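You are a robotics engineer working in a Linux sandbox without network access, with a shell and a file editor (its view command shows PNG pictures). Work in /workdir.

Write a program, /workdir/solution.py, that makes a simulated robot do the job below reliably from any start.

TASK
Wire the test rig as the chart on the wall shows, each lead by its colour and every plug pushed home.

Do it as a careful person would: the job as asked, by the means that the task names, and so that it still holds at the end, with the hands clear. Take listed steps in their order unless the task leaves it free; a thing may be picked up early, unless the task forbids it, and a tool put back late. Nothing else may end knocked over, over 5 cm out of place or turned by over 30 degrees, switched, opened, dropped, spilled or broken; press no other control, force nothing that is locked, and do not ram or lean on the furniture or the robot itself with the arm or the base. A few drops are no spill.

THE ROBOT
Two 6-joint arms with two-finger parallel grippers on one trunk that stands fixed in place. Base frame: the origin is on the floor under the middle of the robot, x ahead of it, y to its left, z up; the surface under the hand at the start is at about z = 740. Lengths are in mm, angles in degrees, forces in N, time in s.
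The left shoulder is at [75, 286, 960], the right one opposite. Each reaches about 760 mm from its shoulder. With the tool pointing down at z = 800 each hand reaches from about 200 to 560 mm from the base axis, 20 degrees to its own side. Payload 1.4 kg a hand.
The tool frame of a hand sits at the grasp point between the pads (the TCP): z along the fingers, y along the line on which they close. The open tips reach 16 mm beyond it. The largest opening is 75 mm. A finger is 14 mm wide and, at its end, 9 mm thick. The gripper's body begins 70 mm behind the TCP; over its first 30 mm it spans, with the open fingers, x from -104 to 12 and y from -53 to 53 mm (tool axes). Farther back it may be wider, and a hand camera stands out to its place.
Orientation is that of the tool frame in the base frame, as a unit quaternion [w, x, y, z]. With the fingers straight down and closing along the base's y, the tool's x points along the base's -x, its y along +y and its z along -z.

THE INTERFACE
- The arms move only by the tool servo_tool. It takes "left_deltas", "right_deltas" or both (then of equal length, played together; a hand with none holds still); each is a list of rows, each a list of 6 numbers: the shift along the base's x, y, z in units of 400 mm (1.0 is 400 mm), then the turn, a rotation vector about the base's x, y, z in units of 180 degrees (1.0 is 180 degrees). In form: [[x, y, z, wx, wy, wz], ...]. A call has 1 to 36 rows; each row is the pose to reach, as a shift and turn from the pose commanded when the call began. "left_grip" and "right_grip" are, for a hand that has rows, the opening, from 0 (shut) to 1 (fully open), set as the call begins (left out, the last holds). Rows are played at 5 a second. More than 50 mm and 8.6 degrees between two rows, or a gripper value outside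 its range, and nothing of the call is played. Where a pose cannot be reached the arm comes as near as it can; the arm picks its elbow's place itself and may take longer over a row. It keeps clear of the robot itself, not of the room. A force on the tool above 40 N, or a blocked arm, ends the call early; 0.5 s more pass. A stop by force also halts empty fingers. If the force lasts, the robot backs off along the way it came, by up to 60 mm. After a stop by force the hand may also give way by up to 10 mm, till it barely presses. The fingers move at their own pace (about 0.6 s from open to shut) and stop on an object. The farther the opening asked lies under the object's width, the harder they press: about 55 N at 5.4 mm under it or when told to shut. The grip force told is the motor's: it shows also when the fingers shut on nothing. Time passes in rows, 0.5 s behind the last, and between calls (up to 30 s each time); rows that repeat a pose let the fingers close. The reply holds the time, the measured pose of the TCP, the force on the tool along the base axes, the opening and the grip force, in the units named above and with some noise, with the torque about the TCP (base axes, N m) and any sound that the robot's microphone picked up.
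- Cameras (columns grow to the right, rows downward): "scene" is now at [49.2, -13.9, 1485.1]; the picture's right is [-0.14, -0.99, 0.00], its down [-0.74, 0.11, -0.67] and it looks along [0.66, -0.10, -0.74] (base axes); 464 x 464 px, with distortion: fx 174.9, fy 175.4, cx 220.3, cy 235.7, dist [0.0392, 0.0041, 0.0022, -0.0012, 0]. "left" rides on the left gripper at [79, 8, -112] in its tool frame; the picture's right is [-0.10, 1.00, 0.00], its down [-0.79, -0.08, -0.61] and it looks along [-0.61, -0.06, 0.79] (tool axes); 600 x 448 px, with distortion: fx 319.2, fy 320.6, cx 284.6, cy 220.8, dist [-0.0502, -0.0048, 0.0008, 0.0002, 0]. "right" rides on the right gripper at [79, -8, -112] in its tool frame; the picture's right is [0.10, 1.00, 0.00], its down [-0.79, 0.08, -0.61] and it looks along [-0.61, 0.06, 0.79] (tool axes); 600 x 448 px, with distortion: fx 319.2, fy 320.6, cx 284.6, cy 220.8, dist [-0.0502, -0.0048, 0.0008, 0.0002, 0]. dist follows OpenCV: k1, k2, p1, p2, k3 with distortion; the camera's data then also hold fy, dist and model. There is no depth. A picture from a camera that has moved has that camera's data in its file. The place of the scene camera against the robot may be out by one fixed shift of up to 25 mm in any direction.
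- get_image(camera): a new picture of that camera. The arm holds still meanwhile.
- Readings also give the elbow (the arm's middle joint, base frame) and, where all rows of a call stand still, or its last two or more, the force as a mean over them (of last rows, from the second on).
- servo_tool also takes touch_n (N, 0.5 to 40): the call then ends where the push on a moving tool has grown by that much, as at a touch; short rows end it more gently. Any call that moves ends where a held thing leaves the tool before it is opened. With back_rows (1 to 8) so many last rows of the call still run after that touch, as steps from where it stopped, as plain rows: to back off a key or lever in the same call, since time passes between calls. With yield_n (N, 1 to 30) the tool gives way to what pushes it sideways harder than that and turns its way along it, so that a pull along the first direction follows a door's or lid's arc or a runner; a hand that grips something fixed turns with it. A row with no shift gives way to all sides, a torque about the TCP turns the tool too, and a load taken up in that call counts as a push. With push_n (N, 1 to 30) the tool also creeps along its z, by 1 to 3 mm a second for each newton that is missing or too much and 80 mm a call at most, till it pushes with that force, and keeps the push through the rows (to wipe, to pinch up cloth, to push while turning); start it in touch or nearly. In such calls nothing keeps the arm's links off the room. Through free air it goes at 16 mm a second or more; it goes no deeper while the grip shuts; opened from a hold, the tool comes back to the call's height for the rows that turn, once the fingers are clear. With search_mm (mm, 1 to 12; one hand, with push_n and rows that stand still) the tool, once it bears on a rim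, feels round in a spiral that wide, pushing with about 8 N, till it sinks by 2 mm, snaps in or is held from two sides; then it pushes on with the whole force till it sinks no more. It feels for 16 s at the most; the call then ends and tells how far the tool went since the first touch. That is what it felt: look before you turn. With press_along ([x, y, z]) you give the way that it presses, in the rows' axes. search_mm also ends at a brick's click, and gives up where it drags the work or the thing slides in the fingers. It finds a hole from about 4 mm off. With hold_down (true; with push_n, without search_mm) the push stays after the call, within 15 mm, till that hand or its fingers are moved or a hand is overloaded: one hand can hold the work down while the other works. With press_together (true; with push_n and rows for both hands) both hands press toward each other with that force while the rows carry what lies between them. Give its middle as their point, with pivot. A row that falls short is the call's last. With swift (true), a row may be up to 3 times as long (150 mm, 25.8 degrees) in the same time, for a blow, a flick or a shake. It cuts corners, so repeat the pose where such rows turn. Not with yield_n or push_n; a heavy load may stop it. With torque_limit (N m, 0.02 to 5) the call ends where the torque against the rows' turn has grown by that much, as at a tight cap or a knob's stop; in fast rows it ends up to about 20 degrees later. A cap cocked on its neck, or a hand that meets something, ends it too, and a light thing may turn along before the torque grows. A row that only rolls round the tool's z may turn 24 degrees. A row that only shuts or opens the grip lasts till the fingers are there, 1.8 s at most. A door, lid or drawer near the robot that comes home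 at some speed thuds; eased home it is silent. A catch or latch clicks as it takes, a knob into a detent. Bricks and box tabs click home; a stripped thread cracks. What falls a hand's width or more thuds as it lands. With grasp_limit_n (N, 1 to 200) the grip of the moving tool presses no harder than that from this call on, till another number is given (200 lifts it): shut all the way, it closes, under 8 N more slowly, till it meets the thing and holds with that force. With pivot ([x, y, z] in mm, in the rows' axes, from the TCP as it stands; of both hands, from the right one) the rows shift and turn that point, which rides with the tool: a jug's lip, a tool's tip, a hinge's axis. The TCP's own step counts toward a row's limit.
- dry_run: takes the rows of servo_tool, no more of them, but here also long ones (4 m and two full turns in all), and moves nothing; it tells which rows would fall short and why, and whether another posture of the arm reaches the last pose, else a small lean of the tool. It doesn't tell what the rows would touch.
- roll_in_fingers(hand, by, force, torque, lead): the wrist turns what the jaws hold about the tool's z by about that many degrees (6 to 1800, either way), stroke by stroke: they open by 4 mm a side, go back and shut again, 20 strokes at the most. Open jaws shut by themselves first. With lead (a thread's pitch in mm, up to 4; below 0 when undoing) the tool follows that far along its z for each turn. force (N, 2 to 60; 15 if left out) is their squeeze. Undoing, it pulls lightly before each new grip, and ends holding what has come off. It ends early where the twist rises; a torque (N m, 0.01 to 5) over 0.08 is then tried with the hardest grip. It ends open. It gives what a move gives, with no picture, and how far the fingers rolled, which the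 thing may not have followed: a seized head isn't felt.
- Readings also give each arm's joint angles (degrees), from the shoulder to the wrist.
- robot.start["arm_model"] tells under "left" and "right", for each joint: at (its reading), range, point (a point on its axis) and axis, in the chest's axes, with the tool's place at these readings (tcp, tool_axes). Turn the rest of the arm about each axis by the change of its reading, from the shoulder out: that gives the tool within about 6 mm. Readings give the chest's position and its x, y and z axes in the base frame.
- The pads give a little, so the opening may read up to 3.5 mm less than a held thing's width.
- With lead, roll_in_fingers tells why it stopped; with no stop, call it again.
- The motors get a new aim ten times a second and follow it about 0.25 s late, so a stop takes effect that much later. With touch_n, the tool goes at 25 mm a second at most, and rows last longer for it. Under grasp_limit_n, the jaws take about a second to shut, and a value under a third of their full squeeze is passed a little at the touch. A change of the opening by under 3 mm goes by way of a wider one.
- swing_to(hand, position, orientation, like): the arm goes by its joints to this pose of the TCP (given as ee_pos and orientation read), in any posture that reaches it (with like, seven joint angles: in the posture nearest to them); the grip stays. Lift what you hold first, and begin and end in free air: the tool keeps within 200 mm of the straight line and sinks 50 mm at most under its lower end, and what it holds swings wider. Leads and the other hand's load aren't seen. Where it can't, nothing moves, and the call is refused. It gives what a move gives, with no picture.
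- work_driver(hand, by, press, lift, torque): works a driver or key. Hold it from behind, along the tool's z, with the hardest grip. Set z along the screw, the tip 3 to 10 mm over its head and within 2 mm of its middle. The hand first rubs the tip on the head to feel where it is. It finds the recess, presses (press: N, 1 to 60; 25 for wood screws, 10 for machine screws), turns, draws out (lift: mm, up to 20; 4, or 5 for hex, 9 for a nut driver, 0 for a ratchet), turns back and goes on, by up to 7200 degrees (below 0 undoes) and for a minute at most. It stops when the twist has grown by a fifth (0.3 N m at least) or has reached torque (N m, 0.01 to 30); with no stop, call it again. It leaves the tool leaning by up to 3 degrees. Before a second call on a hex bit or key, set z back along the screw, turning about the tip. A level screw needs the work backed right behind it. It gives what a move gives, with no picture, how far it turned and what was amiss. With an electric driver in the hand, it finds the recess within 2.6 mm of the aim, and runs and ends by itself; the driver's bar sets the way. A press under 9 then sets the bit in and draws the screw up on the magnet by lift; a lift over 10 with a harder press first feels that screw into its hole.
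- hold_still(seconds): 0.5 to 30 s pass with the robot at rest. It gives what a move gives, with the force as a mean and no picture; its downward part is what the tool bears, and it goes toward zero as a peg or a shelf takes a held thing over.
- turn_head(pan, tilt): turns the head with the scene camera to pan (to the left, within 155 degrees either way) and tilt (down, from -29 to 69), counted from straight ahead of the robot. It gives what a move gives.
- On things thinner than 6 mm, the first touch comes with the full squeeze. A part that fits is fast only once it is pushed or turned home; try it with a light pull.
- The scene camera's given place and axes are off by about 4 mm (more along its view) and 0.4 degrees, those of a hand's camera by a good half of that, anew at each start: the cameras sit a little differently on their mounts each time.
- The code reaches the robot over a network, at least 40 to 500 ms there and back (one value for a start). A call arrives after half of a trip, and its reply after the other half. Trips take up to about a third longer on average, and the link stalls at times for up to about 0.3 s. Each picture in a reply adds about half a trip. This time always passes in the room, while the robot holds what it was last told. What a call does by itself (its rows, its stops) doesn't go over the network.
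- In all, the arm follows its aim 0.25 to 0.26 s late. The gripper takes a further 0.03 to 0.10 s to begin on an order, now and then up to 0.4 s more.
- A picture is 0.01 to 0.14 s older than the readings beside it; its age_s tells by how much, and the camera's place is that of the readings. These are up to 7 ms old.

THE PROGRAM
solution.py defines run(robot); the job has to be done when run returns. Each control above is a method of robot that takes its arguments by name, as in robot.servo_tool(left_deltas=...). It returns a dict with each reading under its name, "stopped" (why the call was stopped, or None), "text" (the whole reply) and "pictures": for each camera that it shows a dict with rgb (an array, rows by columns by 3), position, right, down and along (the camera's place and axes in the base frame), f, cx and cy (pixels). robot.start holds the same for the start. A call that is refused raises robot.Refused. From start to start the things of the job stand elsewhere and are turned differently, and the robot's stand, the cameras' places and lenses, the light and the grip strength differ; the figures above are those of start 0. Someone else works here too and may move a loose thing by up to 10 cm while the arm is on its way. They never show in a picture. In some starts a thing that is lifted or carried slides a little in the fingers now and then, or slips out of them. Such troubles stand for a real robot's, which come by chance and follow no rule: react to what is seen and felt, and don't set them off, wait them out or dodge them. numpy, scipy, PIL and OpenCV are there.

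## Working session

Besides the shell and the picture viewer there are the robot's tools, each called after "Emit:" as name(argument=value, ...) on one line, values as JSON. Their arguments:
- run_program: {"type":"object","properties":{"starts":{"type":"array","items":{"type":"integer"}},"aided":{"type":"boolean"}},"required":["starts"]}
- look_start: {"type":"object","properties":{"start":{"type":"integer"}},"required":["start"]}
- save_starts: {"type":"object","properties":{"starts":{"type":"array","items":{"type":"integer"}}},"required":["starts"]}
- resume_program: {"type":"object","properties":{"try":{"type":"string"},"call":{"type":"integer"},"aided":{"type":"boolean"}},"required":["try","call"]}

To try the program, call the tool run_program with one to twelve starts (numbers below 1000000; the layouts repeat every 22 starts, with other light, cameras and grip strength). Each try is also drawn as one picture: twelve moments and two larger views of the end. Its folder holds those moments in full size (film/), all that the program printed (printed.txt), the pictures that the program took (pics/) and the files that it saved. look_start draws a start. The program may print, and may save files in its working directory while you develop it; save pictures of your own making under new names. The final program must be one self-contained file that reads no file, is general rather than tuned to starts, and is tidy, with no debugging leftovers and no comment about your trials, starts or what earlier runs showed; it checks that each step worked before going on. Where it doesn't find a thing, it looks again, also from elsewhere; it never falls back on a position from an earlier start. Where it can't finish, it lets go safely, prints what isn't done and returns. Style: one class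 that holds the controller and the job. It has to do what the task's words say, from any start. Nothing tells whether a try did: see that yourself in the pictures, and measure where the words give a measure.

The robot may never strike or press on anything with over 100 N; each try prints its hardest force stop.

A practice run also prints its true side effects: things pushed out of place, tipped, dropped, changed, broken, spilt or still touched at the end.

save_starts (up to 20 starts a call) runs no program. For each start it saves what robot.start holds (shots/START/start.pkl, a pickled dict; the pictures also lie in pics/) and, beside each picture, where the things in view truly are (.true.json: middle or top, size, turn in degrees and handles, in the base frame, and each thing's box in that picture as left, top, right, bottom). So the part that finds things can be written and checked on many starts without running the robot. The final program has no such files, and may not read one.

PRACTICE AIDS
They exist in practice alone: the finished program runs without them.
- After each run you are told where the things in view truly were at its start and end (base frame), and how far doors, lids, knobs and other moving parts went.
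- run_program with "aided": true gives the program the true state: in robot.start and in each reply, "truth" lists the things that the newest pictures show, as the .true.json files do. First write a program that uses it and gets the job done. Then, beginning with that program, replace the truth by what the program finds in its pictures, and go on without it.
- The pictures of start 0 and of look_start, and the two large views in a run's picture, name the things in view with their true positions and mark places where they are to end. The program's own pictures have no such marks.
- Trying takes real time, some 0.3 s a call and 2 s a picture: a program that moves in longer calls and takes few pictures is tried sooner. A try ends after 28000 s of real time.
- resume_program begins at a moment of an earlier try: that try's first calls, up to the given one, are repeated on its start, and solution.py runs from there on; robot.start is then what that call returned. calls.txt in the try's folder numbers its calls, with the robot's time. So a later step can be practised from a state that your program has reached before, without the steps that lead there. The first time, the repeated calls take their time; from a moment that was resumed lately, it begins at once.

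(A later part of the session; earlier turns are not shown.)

```bash
cd /workdir && sed -n 521,1020p part1.py
```

```text
    @staticmethod
    def project(view, points):
        """Pixels of points given in the camera's frame."""
        depth = np.maximum(points[..., 2], 1e-3)
        x, y = (np.clip(points[..., i] / depth, -3, 3) for i in (0, 1))
        k1, k2, p1, p2 = view.dist[:4]
        r2 = np.minimum(x * x + y * y, 3.0)
        scale = 1 + k1 * r2 + k2 * r2 * r2
        bent = np.stack([x * scale + 2 * p1 * x * y + p2 * (r2 + 2 * x * x),
                         y * scale + 2 * p2 * x * y + p1 * (r2 + 2 * y * y)], -1)
        return bent * np.diag(view.lens)[:2] + view.lens[:2, 2]

    def pixels(self, view, points):
        """Pixels of points given in the rig's frame."""
        return self.project(view, carry(inverse(view.camera), points))

    @staticmethod
    def on_plane(view, pixels, axis, level):
        """Where the rays of these pixels meet a plane across one of the rig's axes."""
        flat = cv2.undistortPoints(np.asarray(pixels, float).reshape(-1, 1, 2), view.lens, view.dist)
        rays = np.c_[flat[:, 0], np.ones(len(flat))] @ view.camera[:3, :3].T
        reach = (level - view.camera[axis, 3]) / rays[:, axis]
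        return view.camera[:3, 3] + rays * np.where(reach > 0, reach, 1e5)[:, None]

    @staticmethod
    def sample(image, pixels, how=cv2.INTER_LINEAR):
        return cv2.remap(image, pixels.astype(np.float32), None, how)

    @staticmethod
    def fill(mask, pixels, value=1):
        hull = cv2.convexHull(np.round(pixels * 8).astype(np.int32))
        cv2.fillConvexPoly(mask, hull, value, shift=3)

    def clear_of_gripper(self, view, arm):
        parts = [list(itertools.product((-100, 12), (-41, 41), (-100, -70)))]
        end = [(6, 0, 14.7), (6, 2.7, 14.7), (-6, 0, 14), (-6, 2.7, 14)]
        middle = [(6.7, 1.2, -14.8), (6.7, 7.6, -14.8), (-33, 1.4, -14.8), (-33, 7.6, -14.8)]
        root = [(8, 3, -70), (8, 23, -70), (8, 22, -51), (-90, 5, -50), (-90, 22, -50), (-90, 22, -70)]
        for sign in (1, -1):
            parts += [(np.array(part) + (0, arm.opening / 2, 0)) * (1, sign, 1)
                      for part in (end + middle, middle + root)]
        free = np.ones_like(view.free)
        for part in parts:
            self.fill(free, self.project(view, carry(inverse(arm.mount), part)), 0)
        return cv2.erode(free, np.ones((3, 3), np.uint8))

    def find_edges(self, view, place, edges, reach):
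        """Search the picture across each model edge.

        Gives for each sample the length in view that it stands for, and the
        pixel, normal and strength of what was found. If the view has twins, only
        edges count that are at the same pixels in all of them.
        """
        at = self.project(view, carry(place, edges[:, :3]))
        along = self.project(view, carry(place, edges[:, :3] + 0.1 * edges[:, 3:6])) - at
        length = 10 * np.linalg.norm(along, axis=1) + 1e-9
        along *= 10 / length[:, None]
        normal = along[:, ::-1] * (1, -1)
        bright = self.project(view, carry(place, edges[:, :3] + 0.1 * edges[:, 6:9])) - at
        sign = np.sign((bright * normal).sum(1))[:, None]
        steps = np.arange(-reach - 1.0, reach + 1.01, 0.5)
        grid = (at[:, None, None] + normal[:, None, None] * steps[:, None, None]
                + along[:, None, None] * np.array([-1.0, 0.0, 1.0])[:, None]).reshape(len(at), -1, 2)
        profile = np.array([self.sample(soft, grid, cv2.INTER_CUBIC).reshape(len(at), -1, 3, 3).mean(2)
                            for soft in [view.soft] + view.twins])
        slope = profile[:, :, 2:] - profile[:, :, :-2]
        slope = np.where(sign == 0, np.sqrt((slope ** 2).mean(3)), slope.mean(3) * sign).min(0)
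        free = self.sample(view.free, grid, cv2.INTER_NEAREST).reshape(len(at), -1, 3).all(2)
        slope *= free[:, 2:] & free[:, :-2]
        steps = steps[1:-1]
        best = 1 + np.argmax((slope * np.exp(-0.5 * (steps / reach) ** 2))[:, 1:-1], 1)
        before, peak, after = (slope[np.arange(len(at)), best + i] for i in (-1, 0, 1))
        shift = steps[best] + 0.25 * np.clip(
            (before - after) / np.minimum(before - 2 * peak + after, -1e-6), -2, 2)
        middle = free.shape[1] // 2
        visible = free[:, middle - 3:middle + 4].all(1)
        strength = np.minimum(peak / 0.12, 1.0) * (peak > 0.035) * (peak > np.maximum(before, after) - 0.01)
        return length * visible, at + normal * shift[:, None], normal, strength

    def fit(self, view, place, outline, pivot, doubt, reaches, noise=1.0, start=np.zeros(6)):
        """Fit a model's pose in the camera's frame to the edges in the picture.

        outline(pose) gives the model's edges. The pose may shift and turn about
        the frame pivot, as far as the covariance doubt allows. The result tells
        the length (pixels) of the edges that match, and their share of all.
        """
        prior, inner = inverse(doubt), inverse(pivot) @ place
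        change, known, matched, total = start, prior, 0.0, 0.0
        place = pivot @ pose(change[:3], change[3:]) @ inner
        for reach in reaches:
            edges = outline(place)
            found = (edges[:, :3], *self.find_edges(view, place, edges, reach))
            points, length, pixels, normal, strength = (part[found[1] > 0] for part in found)
            length = np.minimum(length, 5.0)
            for _ in range(4):
                seen = carry(place, points)
                miss = ((pixels - self.project(view, seen)) * normal).sum(1)
                pull = np.c_[normal, -(normal * seen[:, :2]).sum(1) / seen[:, 2]]
                pull = pull * view.lens[0, 0] / seen[:, 2:] @ pivot[:3, :3]
                lever = carry(inverse(pivot), seen) - change[:3]
                jacobian = np.c_[pull, np.radians(np.cross(lever, pull))]
                weight = strength * ramp(length, -1, 3) / (1 + (miss / (reach / 4)) ** 2) / noise ** 2
                known = prior + jacobian.T @ (jacobian * weight[:, None])
                change = change + np.linalg.solve(known, jacobian.T @ (weight * miss) - prior @ change)
                place = pivot @ pose(change[:3], change[3:]) @ inner
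            matched, total = length[(np.abs(miss) < 0.9) & (strength > 0)].sum(), length.sum()
        return SimpleNamespace(place=place, change=change, doubt=inverse(known),
                               matched=matched, share=matched / max(total, 1.0))

    def support(self, view, place, edges):
        """The length (pixels) of these edges that shows strongly. Edges that fall together count once."""
        length, pixels, _, strength = self.find_edges(view, place, edges, 2)
        at, length = self.project(view, carry(place, edges[:, :3])), np.minimum(length, 5.0)
        overlap = (np.linalg.norm(at[:, None] - at, axis=2) < 4) @ length / 8
        close = np.linalg.norm(pixels - at, axis=1) < 0.9
        return np.sum(length / np.maximum(overlap, 1) * strength * close)

    @staticmethod
    def ratios(rgb):
        """Each pixel's two colour ratios and its brightness, as logarithms."""
        red, green, blue = np.moveaxis(np.log(rgb + 6), -1, 0)
        return np.stack([red - green, blue - green, (red + green + blue) / 3], -1)

    @staticmethod
    def hue(tint, colour):
        """How much these tints look like a strong colour, from 0 to 1."""
        wanted = np.array(TINTS[colour], np.float32)
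        part = tint[..., :2] @ wanted / (wanted @ wanted)
        stray = np.linalg.norm(tint[..., :2] - part[..., None] * wanted, axis=-1) / np.linalg.norm(wanted)
        return ramp(part, 0.25, 0.5) * ramp(stray / np.maximum(part, 0.2), 0.5, 0.3)

    def tints(self, view):
        """The picture's colour ratios and brightness, counted from the mat's."""
        if view.tint is None:
            tint = self.ratios(view.rgb)
            grid = np.stack(np.meshgrid(np.arange(-330, -20, 4.0), np.arange(-470, 470, 4.0), MAT_Z), -1)
            pixels = self.pixels(view, grid[:, :, 0])
            mat = self.sample(tint, pixels)[self.sample(view.free, pixels, cv2.INTER_NEAREST) > 0]
            if len(mat) < 50:
                raise Trouble("the mat is not in view")
            view.tint = tint - np.median(mat, 0)
        return view.tint

    def likeness(self, view, colour):
        """How much each pixel looks like this colour, from 0 to 1."""
        if colour not in view.colours:
            likeness = self.whiteness(view) if colour == "white" else self.hue(self.tints(view), colour)
            view.colours[colour] = (likeness * view.free).astype(np.float32)
        return view.colours[colour]

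    def whiteness(self, view):
        """White is told from the mat right around it."""
        tint = cv2.GaussianBlur(self.tints(view), (0, 0), 0.8)
        mat = ((np.linalg.norm(tint[..., :2], axis=2) < 0.15) & (tint[..., :2].sum(2) < 0.14)) * view.free
        mat = mat.astype(np.float32)
        near = cv2.GaussianBlur(tint * mat[..., None], (0, 0), 14)
        tint = tint - near / (cv2.GaussianBlur(mat, (0, 0), 14)[..., None] + 1e-3)
        grey = ramp(np.linalg.norm(tint[..., :2] - np.float32(TINTS["white"]), axis=2), 0.3, 0.18)
        if view.camera[2, 3] < 130:       # in the hand's shadow, brightness tells nothing
            return grey * ramp(tint[..., :2].sum(2), 0.08, 0.18)
        return (grey * ramp(tint[..., :2].sum(2) + 0.3 * tint[..., 2], 0.12, 0.26)
                * ramp(tint[..., 2], -0.45, -0.15))

    def clutter(self, view, colour):
        """How much each pixel looks like a lead of another colour. Blurred rims don't count as white."""
        if "not " + colour not in view.colours:
            others = sum(self.likeness(view, other) for other in TINTS if other not in (colour, "white"))
            if colour != "white":
                rim = cv2.dilate(self.likeness(view, colour), np.ones((5, 5), np.uint8))
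                others = others + self.likeness(view, "white") * (1 - rim)
            view.colours["not " + colour] = np.minimum(others, 1)
        return view.colours["not " + colour]

    def crowding(self, view, colour, place, back, front, side):
        """How much of the mat around a plug is taken by other leads. What is hidden counts a little."""
        grid = np.dstack(np.meshgrid(np.arange(back, front, 1.5), np.linspace(-side, side, 31), -2.0))
        pixels = self.pixels(view, carry(place, grid))
        hidden = 1 - self.sample(view.free, pixels)
        return np.mean(self.sample(self.clutter(view, colour), pixels) + 0.03 * hidden)

    # ------------------------------------------------------- finding the rig

    @staticmethod
    def hole_edges(socket):
        _, y, kind = socket
        w, h = np.array(KINDS[kind].hole) / 2
        if KINDS[kind].round:
            angles = np.radians(np.arange(0, 360, 30))
            return np.array([(0, y + w * c, w * s, 0, -s * w / 2, c * w / 2, 0, c, s)
                             for c, s in zip(np.cos(angles), np.sin(angles))])
        edges = []
        for sign in (1, -1):
            edges.append(edge((0, y - w + 1, sign * h), (0, y + w - 1, sign * h), 5, (0, 0, sign)))
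            edges.append(edge((0, y + sign * w, 1 - h), (0, y + sign * w, h - 1), 4, (0, sign, 0)))
        return np.vstack(edges)

    def make_rig_edges(self):
        edges = [self.hole_edges(socket) for socket in PORTS + DEVICES]
        for y, (w, low, high) in [(0.0, HUB_FACE)] + [(y, DEVICE_FACE) for _, y, _ in DEVICES]:
            count = int(w / 4)
            edges.append(edge((0, y - w + 4, high), (0, y + w - 4, high), count, (0, 0, 1)))
            edges.append(edge((0, y - w + 4, low), (0, y + w - 4, low), count, (0, 0, -1 if y else 1)))
            for sign in (1, -1):
                edges.append(edge((1, y + sign * w, low + 4), (1, y + sign * w, high - 4), 6))
        w, _, high = HUB_FACE
        edges.append(edge((RIG_DEPTH, 5 - w, high + 1), (RIG_DEPTH, w - 5, high + 1), 30, (-1, 0, 0)))
        return np.vstack(edges)

    def match_rig(self, view):
        """Match the colours of the boxes' tops. Gives the score and where the rig seems to be."""
        tint = self.tints(view)
        white = ramp(tint[..., 2], 0.1, 0.5) * ramp(np.linalg.norm(tint[..., :2] - 0.18, axis=2), 0.3, 0.15)
        dark = ramp(tint[..., 2], -0.15, -0.5)
        layers = np.dstack([white, self.likeness(view, "blue"), self.likeness(view, "red"), dark])
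        x, y = np.meshgrid(np.arange(-240, 320, 3.0), np.arange(-750, 750, 3.0))
        grid, row = np.dstack([x, y, np.full_like(x, HUB_FACE[2])]), (x > -12) & (x < RIG_DEPTH)
        boxes = {name: row & (np.abs(y - at) < DEVICE_FACE[0]) for name, at, _ in DEVICES}
        rest = boxes["BATTERY"] | boxes["JOYSTICK"] | boxes["CAMERA"] | boxes["SPEAKER"]
        parts = (row & (np.abs(y) < HUB_FACE[0]), boxes["SONAR"], boxes["SERVO"], rest)
        near = [cv2.dilate(part.astype(np.uint8), np.ones((11, 11), np.uint8)) for part in parts]
        template = np.dstack([2.0 * part - around for part, around in zip(parts, near)]) * (1, 2, 2, 0.4)
        rows, columns = np.nonzero(np.any(template, axis=2))
        corner = rows.min(), columns.min()
        template = template[corner[0]:rows.max() + 1, corner[1]:columns.max() + 1].astype(np.float32)
        best = (-np.inf, None)
        for yaw in np.arange(-15, 15.1, 1.5):
            turn = pose(turn=(0, 0, yaw))
            flat = self.sample(layers.astype(np.float32), self.pixels(view, carry(turn, grid)))
            _, score, _, at = cv2.minMaxLoc(cv2.matchTemplate(flat, template, cv2.TM_CCORR))
            if score > best[0]:
                best = (score, turn @ pose(grid[at[::-1]] - grid[corner]))
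        return best[0] / template[template > 0].sum(), best[1]

    def find_rig_from_head(self):
        """Place the robot roughly in the rig's frame."""
        for pan, tilt in ((0, 55), (-10, 45), (12, 50)):
            self.robot.turn_head(pan=pan, tilt=tilt)
            picture = self.robot.get_image(camera="scene")["pictures"]["scene"]
            score, rig = self.match_rig(self.make_view(picture, self.base() @ self.read_camera(picture)))
            if score > 0.3:
                self.state[:4] = difference(inverse(rig) @ self.base(), np.eye(4))[[0, 1, 2, 5]]
                return
        raise Trouble("the rig was not found")

    def spot_sockets(self, view):
        """The hub's sockets as a row of dark spots: their places in the rig and their pixels."""
        grey = view.soft.mean(2)
        dark = 1 - grey / cv2.morphologyEx(grey, cv2.MORPH_CLOSE, np.ones((21, 21), np.uint8))
        mask = ((dark > 0.25) * view.free).astype(np.uint8)
        _, labels, sizes, spots = cv2.connectedComponentsWithStats(mask)
        depth = np.bincount(labels.ravel(), dark.ravel()) / sizes[:, 4]
        solid = sizes[:, 4] / (sizes[:, 2] * sizes[:, 3])
        at = self.on_plane(view, spots, 0, 0.0)[:, 1:]
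        keep = (solid > 0.5) & (sizes[:, 4] > 3) & (sizes[:, 4] < 400) & (np.abs(at) < (220, 90)).all(1)
        spots, at, worth = spots[keep], at[keep], (depth * solid)[keep]
        ys = np.array([y for _, y, _ in PORTS])
        best = (0.0, [], [])
        for a, d in itertools.permutations(at, 2):
            if 96 < a[0] - d[0] < 144 and abs(a[1] - d[1]) < 30:
                row = d + np.outer((ys - ys[4]) / (ys[1] - ys[4]), a - d)
                gaps = np.linalg.norm(row[:, None] - at, axis=2)
                hit, nearest = gaps.min(1) < 2.5 + np.abs(ys - 20) / 40, gaps.argmin(1)
                if hit.sum() >= 6 and worth[nearest[hit]].sum() > best[0]:
                    best = (worth[nearest[hit]].sum(), np.outer(ys[hit], (0, 1, 0)), spots[nearest[hit]])
        return best[1:]

    def find_rig_from_hand(self, arm, view):
        """A wide search for the rig in a hand's picture, for an arm whose errors are unknown."""
        sockets, spots = self.spot_sockets(view)
        if len(spots) == 0:
            return False
        before = self.state.copy()
        for _ in range(4):
            tool, sensitivity = self.tool(arm), self.sensitivity(arm)

            def sockets_at(change):
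                moved = pose(tool[:3, 3] + change[:3], change[3:]) @ pose(-tool[:3, 3]) @ tool
                return self.project(view, carry(inverse(moved @ arm.mount), sockets)).ravel()

            now = sockets_at(np.zeros(6))
            jacobian = np.transpose([sockets_at(0.1 * step) - now for step in np.eye(6)]) * 10 @ sensitivity
            miss = spots.ravel() - now + jacobian @ (self.state - before)
            spread = jacobian @ self.doubt @ jacobian.T + 0.25 * np.eye(len(now))
            self.state = before + self.doubt @ jacobian.T @ np.linalg.solve(spread, miss)
        view.camera = self.tool(arm) @ arm.mount
        if self.track_rig(arm, view, (3, 5, 6, 4, 3, 2, 2)):
            return True
        self.state = before
        return False

    def track_rig(self, arm, view, reaches=(6, 4, 2, 2), socket=None, sideways=False):
        """Measure the rig in a hand's picture and correct the model of the arm by it.

        A socket that is in plain view anchors the fit. Seen sideways, the boxes'
        rounded upper edges mislead, so the rail's edge stands in for them.
        """
        clear = SimpleNamespace(**vars(view))
        clear.free = view.free.copy()
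        plugs = [(self.home(taken), taken[2]) for taken in self.plugged]
        if arm.held:
            plugs.append((self.tool(arm) @ arm.held.place, arm.held.kind))
        for place, kind in plugs:
            self.fill(clear.free, self.pixels(view, carry(place, self.plug_bounds(kind))), 0)
        edges = self.rig_edges[(self.rig_edges[:, 0] < 30) | (view.camera[2, 3] > 100)]
        if sideways:
            x, y, z = RAIL_EDGE
            edges = np.vstack([edges[edges[:, 2] < 30], edge((x, -y, z), (x, y, z), 200, (1, 0, 0))])
        start = np.zeros(6)
        if socket:
            start[1:3] = self.spot_hole(clear, socket)
            edges = np.vstack([edges] + [self.hole_edges(socket)] * 3)
        place, sensitivity = inverse(view.camera), self.sensitivity(arm)
        fit = self.fit(clear, place, lambda _: edges, place @ pose(self.tool(arm)[:3, 3]),
                       sensitivity @ self.doubt @ sensitivity.T, reaches, start=start)
        view.rig, view.start = fit, start  # dev
        if fit.matched < 100 or fit.share < 0.45:
            return False
        self.learn(sensitivity, -fit.change, fit.doubt)
        view.camera = self.tool(arm) @ arm.mount
        return True

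    def spot_hole(self, view, socket):
        """How far (y, z) from its expected place the dark hole of a socket is seen."""
        edges = self.hole_edges(socket)
        shifts = np.array(list(itertools.product([0.0], *[np.arange(-5, 5.1, 0.25)] * 2)))
        rims = shifts[:, None] + edges[:, :3]
        sides = [self.pixels(view, rims + out * edges[:, 6:]) for out in (-0.5, 0.4)]
        inside, outside = (self.sample(view.soft, side).mean(2) for side in sides)
        free = self.sample(view.free, sides[0]) * self.sample(view.free, sides[1])
        score = (np.clip(outside - inside, -0.15, 0.15) * free).mean(1)
        return shifts[np.argmax(score - 0.0008 * (shifts ** 2).sum(1)), 1:]

    def calibrate_mount(self, arm, view):
        """Find how the camera sits on its hand, from the outline of the open fingers."""
        edges = []
        for sign in (1, -1):
            for line, outward, count in ((FINGER_BACK, (0, sign, 0), 12), (FINGER_END, (0, 0, 1), 4),
                                         (FINGER_FRONT, (0, -sign, 0), 8)):
                line = (np.array(line) + (0, arm.opening / 2, 0)) * (1, sign, 1)
                edges += [edge(a, b, count, outward) for a, b in zip(line, line[1:])]
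        view.free[:] = 1
        fit = self.fit(view, inverse(arm.told_mount), lambda _: np.vstack(edges), np.eye(4),
                       np.diag(np.repeat([3.0, 0.25], 3) ** 2), (14, 10, 6, 3, 2), 0.5)
        if fit.share > 0.7:
            arm.mount = inverse(fit.place)
        return fit.share > 0.7

    # ----------------------------------------------------- finding the plugs

    @staticmethod
    def home(socket, gap=0.0):
        """The pose of a plug in this socket, or drawn out of it by gap."""
        return pose((-HALF_LENGTH - gap, socket[1], 0))

    @staticmethod
    def section(kind, grow=0.0):
        """The corners (y, z) of the cross-section of a plug's body."""
        if KINDS[kind].round:
            angles = np.radians(np.arange(0, 360, 15))
            return (HALF_HEIGHT + grow) * np.c_[np.cos(angles), np.sin(angles)]
        half = np.array([KINDS[kind].width / 2, HALF_HEIGHT]) + grow - 0.4
        return half * [(1, -1), (1, 1), (-1, 1), (-1, -1)]

    def plug_body(self, kind, grow=0.0):
        return np.array([(sign * (HALF_LENGTH + grow), y, z)
                         for sign in (1, -1) for y, z in self.section(kind, grow)])

    @staticmethod
    def plug_sleeve(grow=0.0):
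        angles = np.radians(np.arange(0, 360, 30))
        return np.array([(x, (r + grow) * np.cos(a), (r + grow) * np.sin(a)) for a in angles
                         for x, r in ((-HALF_LENGTH, 4.0), (-HALF_LENGTH - SLEEVE - grow, 2.6))])

    def plug_bounds(self, kind):
        return np.vstack([self.plug_body(kind, 1.5), self.plug_sleeve(1.5)])

    def plug_edges(self, view, kind, place):
        """The edges of a plug's body that a camera sees when the plug has this pose."""
        eye, corners, length = inverse(place)[:3, 3], self.section(kind), HALF_LENGTH - 0.25
        following = np.roll(corners, -1, 0)
        outward = (following - corners)[:, ::-1] * (1, -1)
        facing = ((eye[1:] - corners) * outward).sum(1) > 4 * np.linalg.norm(outward, axis=1)
        smooth, edges = KINDS[kind].round, []
        for i, (a, b) in enumerate(zip(corners, following)):
            if (facing[i] != facing[i - 1]) or (facing[i] and not smooth):
                edges.append(edge((1 - length, *a), (length - 1, *a), 8))
            inset = 0.0 if smooth else 0.08 * (b - a)
            for x in (length, -length):
                if facing[i] or eye[0] / x > 1:
                    edges.append(edge((x, *(a + inset)), (x, *(b - inset)), 1 if smooth else 8))
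        edges = np.vstack(edges or [np.zeros((0, 9))])
        if eye[0] > 0:
            return edges
        sleeve = cv2.convexHull(self.project(view, carry(place, self.plug_sleeve(0.7))).astype(np.float32))
        pixels = self.project(view, carry(place, edges[:, :3])).tolist()
        return edges[[cv2.pointPolygonTest(sleeve, pixel, False) < 0 for pixel in pixels]]

    def match_plug(self, view, likeness, kind, places, slack):
        """Which of these poses (camera's frame), shifted across the view, fits a colour's patch."""
        best = (-1.0, None)
        padded = cv2.copyMakeBorder(likeness, *[300] * 4, cv2.BORDER_CONSTANT)
        back = -HALF_LENGTH - SLEEVE
        solids = (self.plug_body(kind), self.plug_sleeve(),
                  list(itertools.product((back, back - 5), (-2, 2), (-2, 2))),
                  self.plug_body(kind, 4.0), self.plug_sleeve(4.0),
                  list(itertools.product((HALF_LENGTH, HALF_LENGTH + 9), (-6, 6), (-3, 3))))
        for place in places:
            scale = view.lens[0, 0] / place[2, 3]
            shapes = [self.project(view, carry(place, solid)) + 300 for solid in solids]
            low = np.vstack(shapes).min(0).astype(int)
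            size = np.vstack(shapes).max(0).astype(int) - low + 2
            masks = [np.zeros(size[::-1], np.float32) for _ in shapes]
            for mask, shape in zip(masks, shapes):
                self.fill(mask, shape - low)
            body, sleeve, tail, around, around_sleeve, tip = masks
            inside = np.maximum.reduce([body, sleeve, tail])
            outside = np.maximum(around, around_sleeve) * (1 - inside) * (1 - tip)
            stem = inside - body
            template = (body / body.sum() * 0.8 + stem / max(stem.sum(), 1) * 0.2 - outside / outside.sum())
            room = int(slack * scale) + 1
            (left, top), (right, bottom) = low - room, low + size + room
            if min(left, top) < 0 or right > padded.shape[1] or bottom > padded.shape[0]:
                continue
            scores = cv2.matchTemplate(padded[top:bottom, left:right], template, cv2.TM_CCORR)
            _, score, _, at = cv2.minMaxLoc(scores)
            if score > best[0]:
                best = (score, pose(np.r_[(np.array(at) - room) / scale, 0]) @ place)
        return best

    def lying_plug(self, view, likeness, kind, point, yaws, spread):
        """The plug on the mat with one of these yaws, about spread from this point, if any."""
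        places = [inverse(view.camera) @ pose(point, (0, 0, yaw)) for yaw in yaws]
        score, place = self.match_plug(view, likeness, kind, places, 6.0 + spread)
        if score < 0.5:
            return None
        place, eye, doubt = view.camera @ place, view.camera[:3, 3], np.array([spread, spread, 2.0])
        ray = (place[:3, 3] - eye) / doubt
        place[:3, 3] = eye + ray * doubt * ((point - eye) / doubt @ ray) / (ray @ ray)
        plug = self.trace_plug(view, kind, place, np.diag(np.r_[doubt, 1.0, 1.0, 6.0] ** 2), (4, 3, 2, 2))
        plug.score = score + 0.3 * plug.share
        return plug

    def trace_plug(self, view, kind, place, doubt, reaches):
        """Refine the pose of a lying plug by its edges."""
        place = inverse(view.camera) @ place
        fit = self.fit(view, place, lambda p: self.plug_edges(view, kind, p), place, doubt, reaches)
        place = view.camera @ fit.place
        return SimpleNamespace(place=pose(place[:3, 3], (0, 0, heading(place))),
                               doubt=fit.doubt, share=fit.share)

    def follow_plug(self, view, colour, kind, plug):
        """Measure a lying plug again from nearer by. None if it is no longer there."""
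        doubt = plug.doubt + np.diag(np.array([0.7, 0.7, 0.7, 0.5, 0.5, 1.0]) ** 2)
        tries = [self.trace_plug(view, kind, plug.place @ pose(shift), doubt, (5, 4, 3, 2, 2))
                 for shift in ((0, 0, 0), (0, 2, 0), (0, -2, 0), (0, 0, 2), (0, 0, -2))]
        best = max(tries, key=lambda found: found.share - 0.05 * np.linalg.norm(
            found.place[:3, 3] - plug.place[:3, 3]))
        return best if best.share > 0.4 and self.cover(view, colour, kind, best.place) > 0.3 else None

    def cover(self, view, colour, kind, place):
        """How much of what is in view of a plug's body with this pose has this colour."""
        body = np.zeros_like(view.free)
        self.fill(body, self.pixels(view, carry(place, self.plug_body(kind, -0.7))))
        body = (body * view.free) > 0
        return self.likeness(view, colour)[body].mean() if body.sum() > 20 else 0.0

    def trail(self, view, likeness, place):
        """How clearly a lead goes on from the back of a lying plug, from 0 to 1."""
        radius, angle = np.meshgrid(np.arange(18.0, 40, 3), np.radians(np.arange(-40, 41, 3)))
        fan = np.dstack([-HALF_LENGTH - radius * np.cos(angle), radius * np.sin(angle),
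                         np.full_like(angle, -3.0)])
        return self.sample(likeness, self.pixels(view, carry(place, fan))).max(0).mean()

    def spot_plugs(self, view, colour, kind):
        """The plugs of one colour that lie on the mat in this picture, best first."""
        likeness = self.likeness(view, colour).copy()
        for socket in self.plugged:
            self.fill(likeness, self.pixels(view, carry(self.home(socket), self.plug_bounds(socket[2]))), 0)
        thick = cv2.distanceTransform((likeness > 0.5).astype(np.uint8), cv2.DIST_L2, 5)
        rows, columns = np.nonzero((thick > 2) & (thick >= cv2.dilate(thick, np.ones((9, 9), np.uint8))))
        if len(rows) == 0:
            return []
        points = self.on_plane(view, np.c_[columns, rows], 2, REST_Z)
        radius = thick[rows, columns] * carry(inverse(view.camera), points)[:, 2] / view.lens[0, 0]
        on_mat = (points[:, 0] < -14) & (points[:, 0] > -480) & (np.abs(points[:, 1]) < 530)
        found, tried = [], []
        for i in np.argsort(-radius):
            if not (on_mat[i] and 4.0 < radius[i] < 14) or len(tried) > 5 \
                    or any(np.linalg.norm(points[i] - other) < 12 for other in tried):
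                continue
            tried.append(points[i])
            plug = self.lying_plug(view, likeness, kind, points[i], range(0, 360, 12), 5.0)
            if plug and (self.trail(view, likeness, plug.place @ pose(turn=(0, 0, 180)))
                         > self.trail(view, likeness, plug.place) + 0.3):
                yaws = heading(plug.place) + np.arange(168, 193, 6)
                plug = self.lying_plug(view, likeness, kind, points[i], yaws, 5.0) or plug
            if plug and all(np.linalg.norm(plug.place[:3, 3] - other.place[:3, 3]) > 12 for other in found):
                plug.hemmed = self.crowding(view, colour, plug.place, -16, 12, KINDS[kind].width / 2 + 8)
                found.append(plug)
        return sorted(found, key=lambda plug: -plug.score)
```

```bash
cd /workdir && sed -n 1,430p part2.py
```

```text
    def overlook(self, arm, point, yaw=0.0):
        """Look down on a point of the mat."""
        usual = np.clip((carry(inverse(self.base()), point)[0] - 330) / 10, -15, 15)
        leans = usual + np.array([0, 12, -12, 24])
        for yaw, lean, height in itertools.product((yaw, 0), leans, (290, 250, 340)):
            goal = tool_pose((0, 0, 0), yaw, lean)
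            eye = carry(pose(point, (0, 0, yaw)), (-height * np.tan(np.radians(lean + 20)), 0, height))
            goal[:3, 3] = eye - goal[:3, :3] @ arm.mount[:3, 3]
            if self.has_room(arm, goal):
                self.travel(arm, goal, opening=0.0)
                self.mat_view = self.look(arm)
                self.track_rig(arm, self.mat_view)
                return self.mat_view
        return None

    def survey_points(self, side):
        nearest = carry(self.base(), (215, 0, 0))[0]
        return [np.array([x, y * side, REST_Z]) for x, y in
                ((-100, 110), (-100, 330), (max(-255, nearest), 330), (max(-255, nearest), 110))]

    @staticmethod
    def merge(plugs):
        """One entry for each plug that was seen more than once, best first."""
        result = []
        for plug in sorted(plugs, key=lambda plug: -plug.score):
            if all(np.linalg.norm(plug.place[:3, 3] - other.place[:3, 3]) > 30 for other in result):
                result.append(plug)
        return result

    def survey(self, arm):
        """Note the plugs that lie on this arm's side of the mat."""
        for point in self.survey_points(SIDE[arm.hand]):
            view = self.overlook(arm, point)
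            for colour, (device, _) in self.leads.items() if view else ():
                found = self.loose.get(colour, []) + self.spot_plugs(view, colour, device[2])
                self.loose[colour] = self.merge(found)[:2]

    @staticmethod
    def supposed(point):
        """A plug that should lie about here, but has not been seen there."""
        return SimpleNamespace(place=pose((*point[:2], REST_Z)), score=0.0, hemmed=0.0)

    def find_plug(self, colour, socket):
        """Look for the loose plug that is meant for this socket, first where it was seen last.

        One that cannot be seen from anywhere is supposed to be hidden near there.
        """
        mate = self.mate(colour, socket)
        count = 1 if mate in self.plugged else 2
        points = self.survey_points(1) + self.survey_points(-1)
        known = self.loose.get(colour, [])[:count]
        last = self.meant_for(known, colour, socket)
        expected = np.r_[last.place[:2, 3] if last else (-150, socket[1]), REST_Z]
        if mate in self.plugged:
            anchor = np.array([-40, mate[1], REST_Z])
            expected = anchor + (expected - anchor) * min(1.0, LEAD_REACH / np.linalg.norm(expected - anchor))
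        points.sort(key=lambda point: np.linalg.norm(point - expected))
        found, yaw = [], (0, 35, -35)[self.failures[socket] % 3]
        for point in [expected] + points:
            view = self.overlook(self.arm_near(point[1], socket[1]), point, yaw)
            found = self.merge(found + (self.spot_plugs(view, colour, socket[2]) if view else []))[:count]
            sure = [plug for plug in found if plug.score > 0.75]
            self.note("seen", colour, f1(point[:2], 0), [(f1(p.place[:2, 3], 0), round(heading(p.place)), f1([p.score, p.hemmed], 2)) for p in found])  # dev
            near = [plug for plug in sure if np.linalg.norm(plug.place[:3, 3] - expected) < 120]
            if len(sure) == count:
                break
            if near and len(known) == count:
                found = near[:1] + [plug for plug in known if plug is not last]
                break
        if len(found) < count:
            unseen = [plug.place[:3, 3] for plug in known] + [expected]
            unseen.sort(key=lambda point: -sum(np.linalg.norm(point - plug.place[:3, 3]) for plug in found))
            found.append(self.supposed(unseen[0]))
        self.loose[colour] = found
        return self.meant_for(found, colour, socket)

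    def mate(self, colour, socket):
        """The other socket of a lead."""
        device, port = self.leads[colour]
        return port if socket == device else device

    def meant_for(self, plugs, colour, socket):
        """Of a lead's plugs the one on the side of this socket, if there is any."""
        side = socket[1] - self.mate(colour, socket)[1]
        return max(plugs, key=lambda plug: plug.place[1, 3] * side, default=None)

    def arm_near(self, y, side):
        """The arm on this side, unless y lies well over on the other."""
        return self.arms["left" if (y if abs(y) > 180 else side) > 0 else "right"]

    # ------------------------------------------------------------- the chart

    def read_chart(self, view):
        """The two sockets of each colour. Empty unless the whole chart reads clearly."""

        def wall(points):
            points = CHART + np.insert(points, 0, 0.0, axis=-1)
            return self.ratios(self.sample(view.rgb, self.pixels(view, points)))

        grid = np.dstack(np.meshgrid(np.arange(-300.0, 300), np.arange(-200.0, 200)))
        tint = wall(grid)
        red = self.hue(tint - np.median(tint[100:300, 100:500], (0, 1)), "red") > 0.5
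        _, _, sizes, spots = cv2.connectedComponentsWithStats(red.astype(np.uint8))
        spots = spots[(sizes[:, 2:4].max(1) < 18) & (sizes[:, 4] > 8)] + grid[0, 0]
        if len(spots) < 4:
            return {}
        pins = spots[np.linalg.norm(CHART_PINS[:, None] - spots, axis=2).argmin(1)]
        if np.ptp(pins - CHART_PINS, axis=0).max() > 30:
            return {}
        warp = cv2.getPerspectiveTransform(np.float32(CHART_PINS), np.float32(pins))
        patch = np.dstack(np.meshgrid(np.arange(-11.0, 12), np.arange(-3.0, 4)))

        def line_colour(point):
            across = wall(cv2.perspectiveTransform(patch + point, warp)).mean(0)
            across = (across - across[[0, 1, -2, -1]].mean(0))[6:-6]
            scores = {colour: self.hue(across, colour).sum() for colour in TINTS if colour != "white"}
            colour = max(scores, key=scores.get)
            if scores[colour] > 1:
                return colour
            return "white" if np.ptp(across[:, 2]) > 0.1 else None

        ports, devices = ([line_colour(point) for point in row] for row in (CHART_PORTS, CHART_DEVICES))
        self.note("chart", ports, devices)  # dev
        if any(ports.count(colour) != 1 or devices.count(colour) != 1 for colour in TINTS):
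            return {}
        leads = {colour: (DEVICES[devices.index(colour)], PORTS[ports.index(colour)]) for colour in TINTS}
        return leads if all(device[2] == port[2] for device, port in leads.values()) else {}

    def study_chart(self, arm):
        for position, lean in (((-230, 0, 300), 62), ((-250, 60 * SIDE[arm.hand], 300), 55),
                               ((-200, 0, 340), 52), ((-270, 0, 260), 68)):
            if not self.leads and self.has_room(arm, tool_pose(position, 0, lean)):
                self.travel(arm, tool_pose(position, 0, lean), opening=0.0)
                self.leads = self.read_chart(self.look(arm))

    # -------------------------------------------------------------- planning

    @staticmethod
    def hold(lean, yaw=0.0, along=-6.3):
        """A hand's pose in the frame of a lying plug, with its fingertips just above the mat."""
        hand = tool_pose((0, 0, 0), yaw, lean)
        tips = carry(hand, FINGER_CORNERS)
        hand[:3, 3] = -carry(hand, FINGERTIP) + (along, 0, 0)
        hand[2, 3] = -4.5 - tips[:, 2].min()
        return hand

    @staticmethod
    def twist(hold):
        """The angle between the pads and the plug in this hold."""
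        return np.degrees(np.arcsin(abs(hold[0, 1])))

    def opening_for(self, hold, kind):
        return KINDS[kind].width + 13 + 0.6 * max(self.twist(hold) - 10, 0)

    def can_take(self, arm, place, hold, kind, margin=7.0, gap=8.0):
        return all(self.has_room(arm, pose((0, 0, height)) @ place @ hold, margin, gap,
                                 self.opening_for(hold, kind), 50.0) for height in (0, 50))

    def arms_for(self, socket):
        return sorted(self.arms.values(), key=lambda arm: -SIDE[arm.hand] * socket[1])

    def can_insert(self, arm, socket, lean):
        goals = [self.home(socket, gap) @ self.hold(lean) for gap in (0, 45)]
        return all(self.posture(arm, goal, 7.0) is not None for goal in goals)

    def plan_insertion(self, place, socket):
        """An arm and a hold for taking a lying plug straight into its socket, if there is one.

        The fingers flare, so the hand has to lean back to get a plug home.
        """
        for arm in self.arms_for(socket):
            for lean, yaw in ((45, 0), (45, 10), (45, -10), (40, 0), (40, 10), (40, -10)):
                hold = self.hold(lean, yaw)
                if self.can_take(arm, place, hold, socket[2]) and self.can_insert(arm, socket, lean):
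                    return arm, hold
        return None

    def holds_from_above(self, place, socket):
        """Arms and holds for taking a plug from above, most natural first.

        Near the stand or the rig the hand has to be twisted against the plug. With
        each hold comes the one that results when the shutting jaws turn the plug.
        """
        options = sorted(itertools.product((15, 0, -12, 30, 45), (0, 12, -12, 24, -24, 35, -35), (0, 180),
                                           range(1 + (socket in PORTS))),
                         key=lambda o: abs(o[0] - 12) / 15 + abs(o[1]) / 6 + o[2] / 30 + 4 * o[3])
        for lean, yaw, flip, other in options:
            arm, hold = self.arms_for(socket)[other], self.hold(lean, yaw + flip, -2.0)
            over_lead = flip and lean < 10 and abs(yaw) > 12
            if not over_lead and self.can_take(arm, place, hold, socket[2], gap=6.0):
                yield arm, hold, self.hold(lean, flip, -2.0)

    def resting_places(self, colour, socket, yaws=(40, 20, 60, 0)):
        """Poses in front of a socket in which a plug may be laid down, best first."""
        mate = self.mate(colour, socket)
        side = np.sign(socket[1] - mate[1])
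        options = []
        for x, shift, yaw in itertools.product((-90, -120, -150, -185, -220), (-90, -60, -30, 0, 30), yaws):
            place = pose((x, socket[1] + side * shift, REST_Z), (0, 0, side * yaw))
            slack = LEAD_REACH - np.linalg.norm(place[:2, 3] - (-40, mate[1]))
            if mate not in self.plugged or slack > 30:
                cost = abs(x + 115) / 100 + abs(shift + 10) / 100 + abs(yaw - 40) / 50
                options.append((cost + 40 * self.crowding(self.mat_view, colour, place, -40, 32, 28), place))
        return [place for _, place in sorted(options, key=lambda option: option[0])]

    def plan_turn(self, start, colour, socket):
        """How to bring a plug to where it can be taken for plugging in: arm, hold, new place and next hold.

        There is no next hold if the hand has to let go of the plug there. None if the plug is out of reach.
        """
        holds = list(itertools.islice(self.holds_from_above(start, socket), 10))
        holds = holds[self.failures[socket] % 4:] or holds
        if not holds:
            return None
        self.overlook(self.arms_for(socket)[0], np.array([-150, socket[1], REST_Z]))
        final, places = self.hold(45), self.resting_places(colour, socket)
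        for place, (arm, hold, aligned) in itertools.product(places[:50], holds[:4]):
            if aligned[1, 1] > 0 and self.can_insert(arm, socket, 45) and all(
                    self.can_take(arm, place, either, socket[2], 10.0, 14.0) for either in (final, aligned)):
                return arm, hold, place, final
        places = self.resting_places(colour, socket, (40, 70, 100, 130, 0, -40, -90))
        for place, (arm, hold, aligned) in itertools.product(places, holds[:6]):
            if self.can_take(arm, place, aligned, socket[2], 9.0) and any(
                    self.can_take(self.arms_for(socket)[0], place, self.hold(lean), socket[2], 12.0, 25.0)
                    for lean in (15, 0)):
                return arm, hold, place, None
        return None

    def lead_grips(self, view, colour, socket, end):
        """Poses on a lead near this end, along it and with bare mat for the fingers, best first."""
        own, others = self.likeness(view, colour), self.clutter(view, colour)
        steps = np.arange(-240.0, 240, 4)
        grid = np.dstack(np.meshgrid(end[0] + steps, end[1] + steps, LEAD_Z))
        points = grid[self.sample(own, self.pixels(view, grid)) > 0.7]
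        mate = self.mate(colour, socket)
        hanging = (mate in self.plugged) & (np.linalg.norm(points[:, :2] - (-40, mate[1]), axis=1) < 110)
        on_mat = (points[:, 0] < -30) & (np.abs(points[:, 1]) < 500)
        points = points[(np.linalg.norm(points - end, axis=1) > 45) & ~hanging & on_mat][:600]
        if len(points) == 0:
            return []
        spans = np.linalg.norm(points - end, axis=1)
        patch = np.dstack(np.meshgrid(np.arange(-10.0, 23, 2), np.arange(-20.0, 21, 2), 0.0))
        between, options = np.abs(patch[..., 1]) < LEAD_OPENING / 2 - 3, []
        for yaw in range(-120, 121, 10):
            pixels = self.pixels(view, points[:, None] + carry(pose(turn=(0, 0, yaw)), patch).reshape(-1, 3))
            lead, rest, free = (self.sample(layer, pixels).reshape(-1, *between.shape)
                                for layer in (own, others, view.free))
            through = (lead * between).max(1)[:, :11].mean(1)
            blocked = (rest + lead * ~between + 0.05 * (1 - free)).mean((1, 2))
            costs = spans / 100 + 60 * blocked + 3 * (1 - through) + abs(yaw) / 200
            usable = np.nonzero((through > 0.6) & (blocked < 0.04))[0]
            options += [(costs[i], pose(points[i], (0, 0, yaw))) for i in usable]
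        return [place for _, place in sorted(options, key=lambda option: option[0])]

    def plan_tug(self, view, colour, socket, end):
        """An arm, a grip on a lead and a hold for it, and the shifts that draw this end into the open."""
        for place in self.lead_grips(view, colour, socket, end)[:250]:
            away = (place[:3, 3] - end) * (1, 1, 0) / np.linalg.norm(place[:2, 3] - end[:2])
            goals = [np.array([x, end[1] + 70 * away[1], REST_Z]) for x in (-90, -120, -150, -180, -210)
                     if self.base()[0, 3] + STAND[0] + 85 < x and np.hypot(x - end[0], 70 * away[1]) > 50]
            goals.sort(key=lambda goal: abs(goal[0] + 130) / 300 + 40 * self.crowding(
                view, colour, pose(goal, (0, 0, heading(place))), -40, 40, 30))
            for arm, lean in itertools.product(self.arms_for((None, place[1, 3])), (10, -12, 30)):
                hold = pose((0, 0, 0.5)) @ self.hold(lean, 0, 0)
                if not all(self.has_room(arm, pose((0, 0, z)) @ place @ hold, 7.0, 4.0, LEAD_OPENING, 50.0)
                           for z in (0, 30)):
                    continue
                for goal in goals:
                    shift = (goal - end) * (1, 1, 0)
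                    shifts = [25 * away + (0, 0, 12), shift - 40 * away + (0, 0, 35), shift + (0, 0, 4)]
                    room = [self.has_room(arm, pose(step) @ place @ hold, 5.0, 2.0, 10.0) for step in shifts]
                    if all(room[1:]):
                        return arm, place, hold, list(itertools.compress(shifts, room))
        return None

    # -------------------------------------------------------------- handling

    @staticmethod
    def between_jaws(place):
        """The nearest pose (tool's frame) that shut jaws allow a plug."""
        flipped = place[1, 1] < 0
        pitch = np.degrees(np.arctan2(-place[2, 0], place[0, 0]))
        return pose(place[:3, 3] * (1, 0, 1), (0, pitch, 0)) @ pose(turn=(180 * flipped, 0, 0))

    def reach_for(self, arm, place, hold, height):
        """The hand's pose this high above a plug, turned a little if it has to be."""
        for yaw in (0, 4, -4, 8, -8):
            goal = pose((0, 0, height)) @ place @ pose(turn=(0, 0, yaw)) @ hold
            if self.posture(arm, goal) is not None:
                return goal
        raise Trouble("the plug is out of reach")

    def locate(self, view, plug, colour, kind):
        """Find a lying plug again in a hand's picture from near by. None if it is not made out."""
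        point, yaws = np.r_[plug.place[:2, 3], REST_Z], heading(plug.place) + np.arange(-24, 25, 6)
        found = self.lying_plug(view, self.likeness(view, colour), kind, point, yaws, 7.0)
        self.note("  hover", found and (f1(found.place[:3, 3]), round(heading(found.place)), f1([found.score, found.share], 2)))  # dev
        return found

    def close_in(self, arm, hold, plug, colour, kind):
        """Look how the fingertips miss their place around a plug. Gives the plug as now seen, and that miss.

        A lead may hang in the way of the camera; then the plug is taken to have stayed put.
        """
        found = self.follow_plug(self.look(arm), colour, kind, plug)
        plug = found or plug
        miss = carry(inverse(plug.place) @ self.tool(arm), FINGERTIP) - carry(hold, FINGERTIP)
        self.note("  at", f1(plug.place[:3, 3]), round(heading(plug.place)), found and round(found.share, 2), "miss", f1(miss))  # dev
        return plug, miss

    def pick_up(self, arm, hold, plug, colour, kind):
        """Close in on a lying plug under the eye of the hand's camera, and grip it."""
        others = [other for other in self.loose[colour] if other is not plug]
        self.travel(arm, self.reach_for(arm, plug.place, hold, 50), opening=self.opening_for(hold, kind))
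        view = self.look(arm)
        self.track_rig(arm, view)
        found = self.locate(view, plug, colour, kind)
        if found is None and self.cover(view, colour, kind, plug.place) < 0.3:
            raise Trouble("the %s plug is not where it was seen" % colour)
        plug, bias = found or plug, np.zeros(3)
        for height, tolerance in ((14, 0), (0, 1.0), (12, 0), (0, 1.15), (12, 0), (0, 1.5)):
            self.go(arm, self.reach_for(arm, plug.place, pose(bias) @ hold, height), speed=60.0)
            plug, miss = self.close_in(arm, hold, plug, colour, kind)
            if self.around(miss, kind, tolerance):
                break
            if height == 0:
                bias -= 0.7 * np.clip(miss, -6, 6)
        else:
            raise Trouble("the fingers did not get around the %s plug" % colour)
        self.shut_on(arm, plug.place, colour, kind, crooked=self.twist(hold) > 15)
        self.loose[colour] = others
        clear = plug.place @ pose((-30, 0, 4)) @ inverse(plug.place) @ self.tool(arm)
        if self.has_room(arm, clear, gap=8.0):      # out from under any lead that lies on the tip
            self.go(arm, clear, speed=80.0)

    @staticmethod
    def around(miss, kind, tolerance):
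        """Whether fingertips with this miss will grip a plug. A round one escapes if they are too high."""
        escapes = KINDS[kind].round and miss[2] > 3.5
        return np.all(np.abs(miss) < tolerance * np.array([3.0, 4.5, 3.5])) and not escapes

    def shut_on(self, arm, place, colour, kind, crooked=False):
        """Shut the fingers on a plug with this pose. A crooked grip may hold it by its corners."""
        self.grip(arm, 0.0, 6)
        self.note("  width", arm.opening, self.reply[arm.hand + "_finger_force"])  # dev
        if not 2 * HALF_HEIGHT - 4.0 < arm.opening < (34.0 if crooked else KINDS[kind].width + 0.5):
            raise Trouble("the fingers did not shut on the %s plug alone" % colour)
        arm.held = SimpleNamespace(colour=colour, kind=kind, on_edge=arm.opening < KINDS[kind].width - 4.0,
                                   place=self.between_jaws(inverse(self.tool(arm)) @ place))

    def let_go(self, arm):
        arm.held = None
        self.grip(arm, min(max(arm.opening, 11.0) + 12.5, FULL_OPENING), 4)

    @staticmethod
    def has_plug(arm):
        return arm.opening > KINDS[arm.held.kind].width - 6

    def check_grip(self, arm):
        if not self.has_plug(arm):
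            raise Trouble("the %s plug slipped out" % arm.held.colour)

    def measure_held(self, arm, view, other):
        """Find how the plug sits between the fingers; it may have slid.

        Its edges are those that stay put in two views with different backgrounds.
        """
        held, view.twins, fits = arm.held, [other.soft], []
        doubt = np.diag(np.array([1.0, 0.02, 1.5, 0.02, 3.0, 0.02]) ** 2)
        for z, pitch in itertools.product((0, -2.5, 2.5, -5, 5), (0, -7, 7, -14, 14, -21, 21)):
            place = inverse(arm.mount) @ held.place @ pose((0, 0, z), (0, pitch, 0))
            fit = self.fit(view, place, lambda p: self.plug_edges(view, held.kind, p), place,
                           doubt, (4, 3, 2), 0.7)
            slide = difference(inverse(held.place) @ arm.mount @ fit.place, np.eye(4))
            fit.score = (self.support(view, fit.place, self.plug_edges(view, held.kind, fit.place))
                         * (1 - 0.035 * np.linalg.norm(slide / np.repeat([1, 3], 3))))
            fit.slide = slide  # dev
            fits.append(fit)
        best = max(fits, key=lambda fit: fit.score)
        self.note("  held", round(best.share, 2), round(best.score), f1(best.slide[[0, 2, 4]]))  # dev
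        if best.share > 0.35:
            held.place = arm.mount @ best.place
        return best.share > 0.35

    def set_down(self, arm, goal):
        self.travel(arm, pose((0, 0, 20)) @ goal)
        self.go(arm, pose((0, 0, 1)) @ goal, speed=50.0)

    def lay_down(self, arm, place, away=(0, 0, 35)):
        """Put the held plug on the mat with this pose, and take the hand away."""
        colour = arm.held.colour
        self.set_down(arm, place @ inverse(arm.held.place))
        self.let_go(arm)
        self.loose[colour] = [self.supposed(place[:3, 3])] + self.loose[colour]
        self.back_off(arm, away)

    def tip_over(self, arm, place, socket, side):
        """Lay a plug that was taken on its edge flat: here, or else where the hand has room to tilt."""
        hand = inverse(arm.held.place)
        spots = [place] + self.resting_places(arm.held.colour, socket)[:40]
        for spot, sign in itertools.product(spots, (side, -side)):
            tilted = spot @ pose(turn=(52 * sign, 0, 0))
            tilted[2, 3] += MAT_Z + 2 - self.hand_at(tilted @ hand, 24.0)[2].min()
            if self.has_room(arm, tilted @ hand, 6.0, 20.0):
                self.note("  tip over", f1(spot[:2, 3], 0), round(heading(spot)), sign)  # dev
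                self.lay_down(arm, tilted, spot[:3, :3] @ (0, -20 * sign, 8))
                return
        self.lay_down(arm, place)

    def regrip(self, arm, place, hold):
        """Set the held plug down and lean the hand into a new hold.

        The loosened fingers keep the plug nearly straight. One that its lead has
        turned is squeezed ahead when they shut, so it is gripped farther ahead.
        """
        colour, kind, others = arm.held.colour, arm.held.kind, self.loose[arm.held.colour]
        self.set_down(arm, place @ inverse(arm.held.place))
        self.check_grip(arm)
        point, yaw = (self.tool(arm) @ arm.held.place)[:3, 3], heading(place)
        plug = SimpleNamespace(place=pose((*point[:2], REST_Z), (0, 0, yaw)), doubt=4 * np.eye(6))
        arm.held, self.loose[colour] = None, [self.supposed(point)] + others
        self.grip(arm, KINDS[kind].width + 6, 4)
        plug = self.locate(self.look(arm), plug, colour, kind) or plug
        ahead = pose((0.012 * KINDS[kind].width * self.twist(inverse(place) @ plug.place), 0, 0))
        goals = [pose(plug.place[:3, 3], (0, 0, yaw)) @ ahead @ hold]
        for tolerance in (1.0, 1.15, 1.3, 1.6):
            try:
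                self.go(arm, *goals, speed=80.0)
            except Trouble as trouble:      # a plug that turns in the fingers can pass for one that is lost
```

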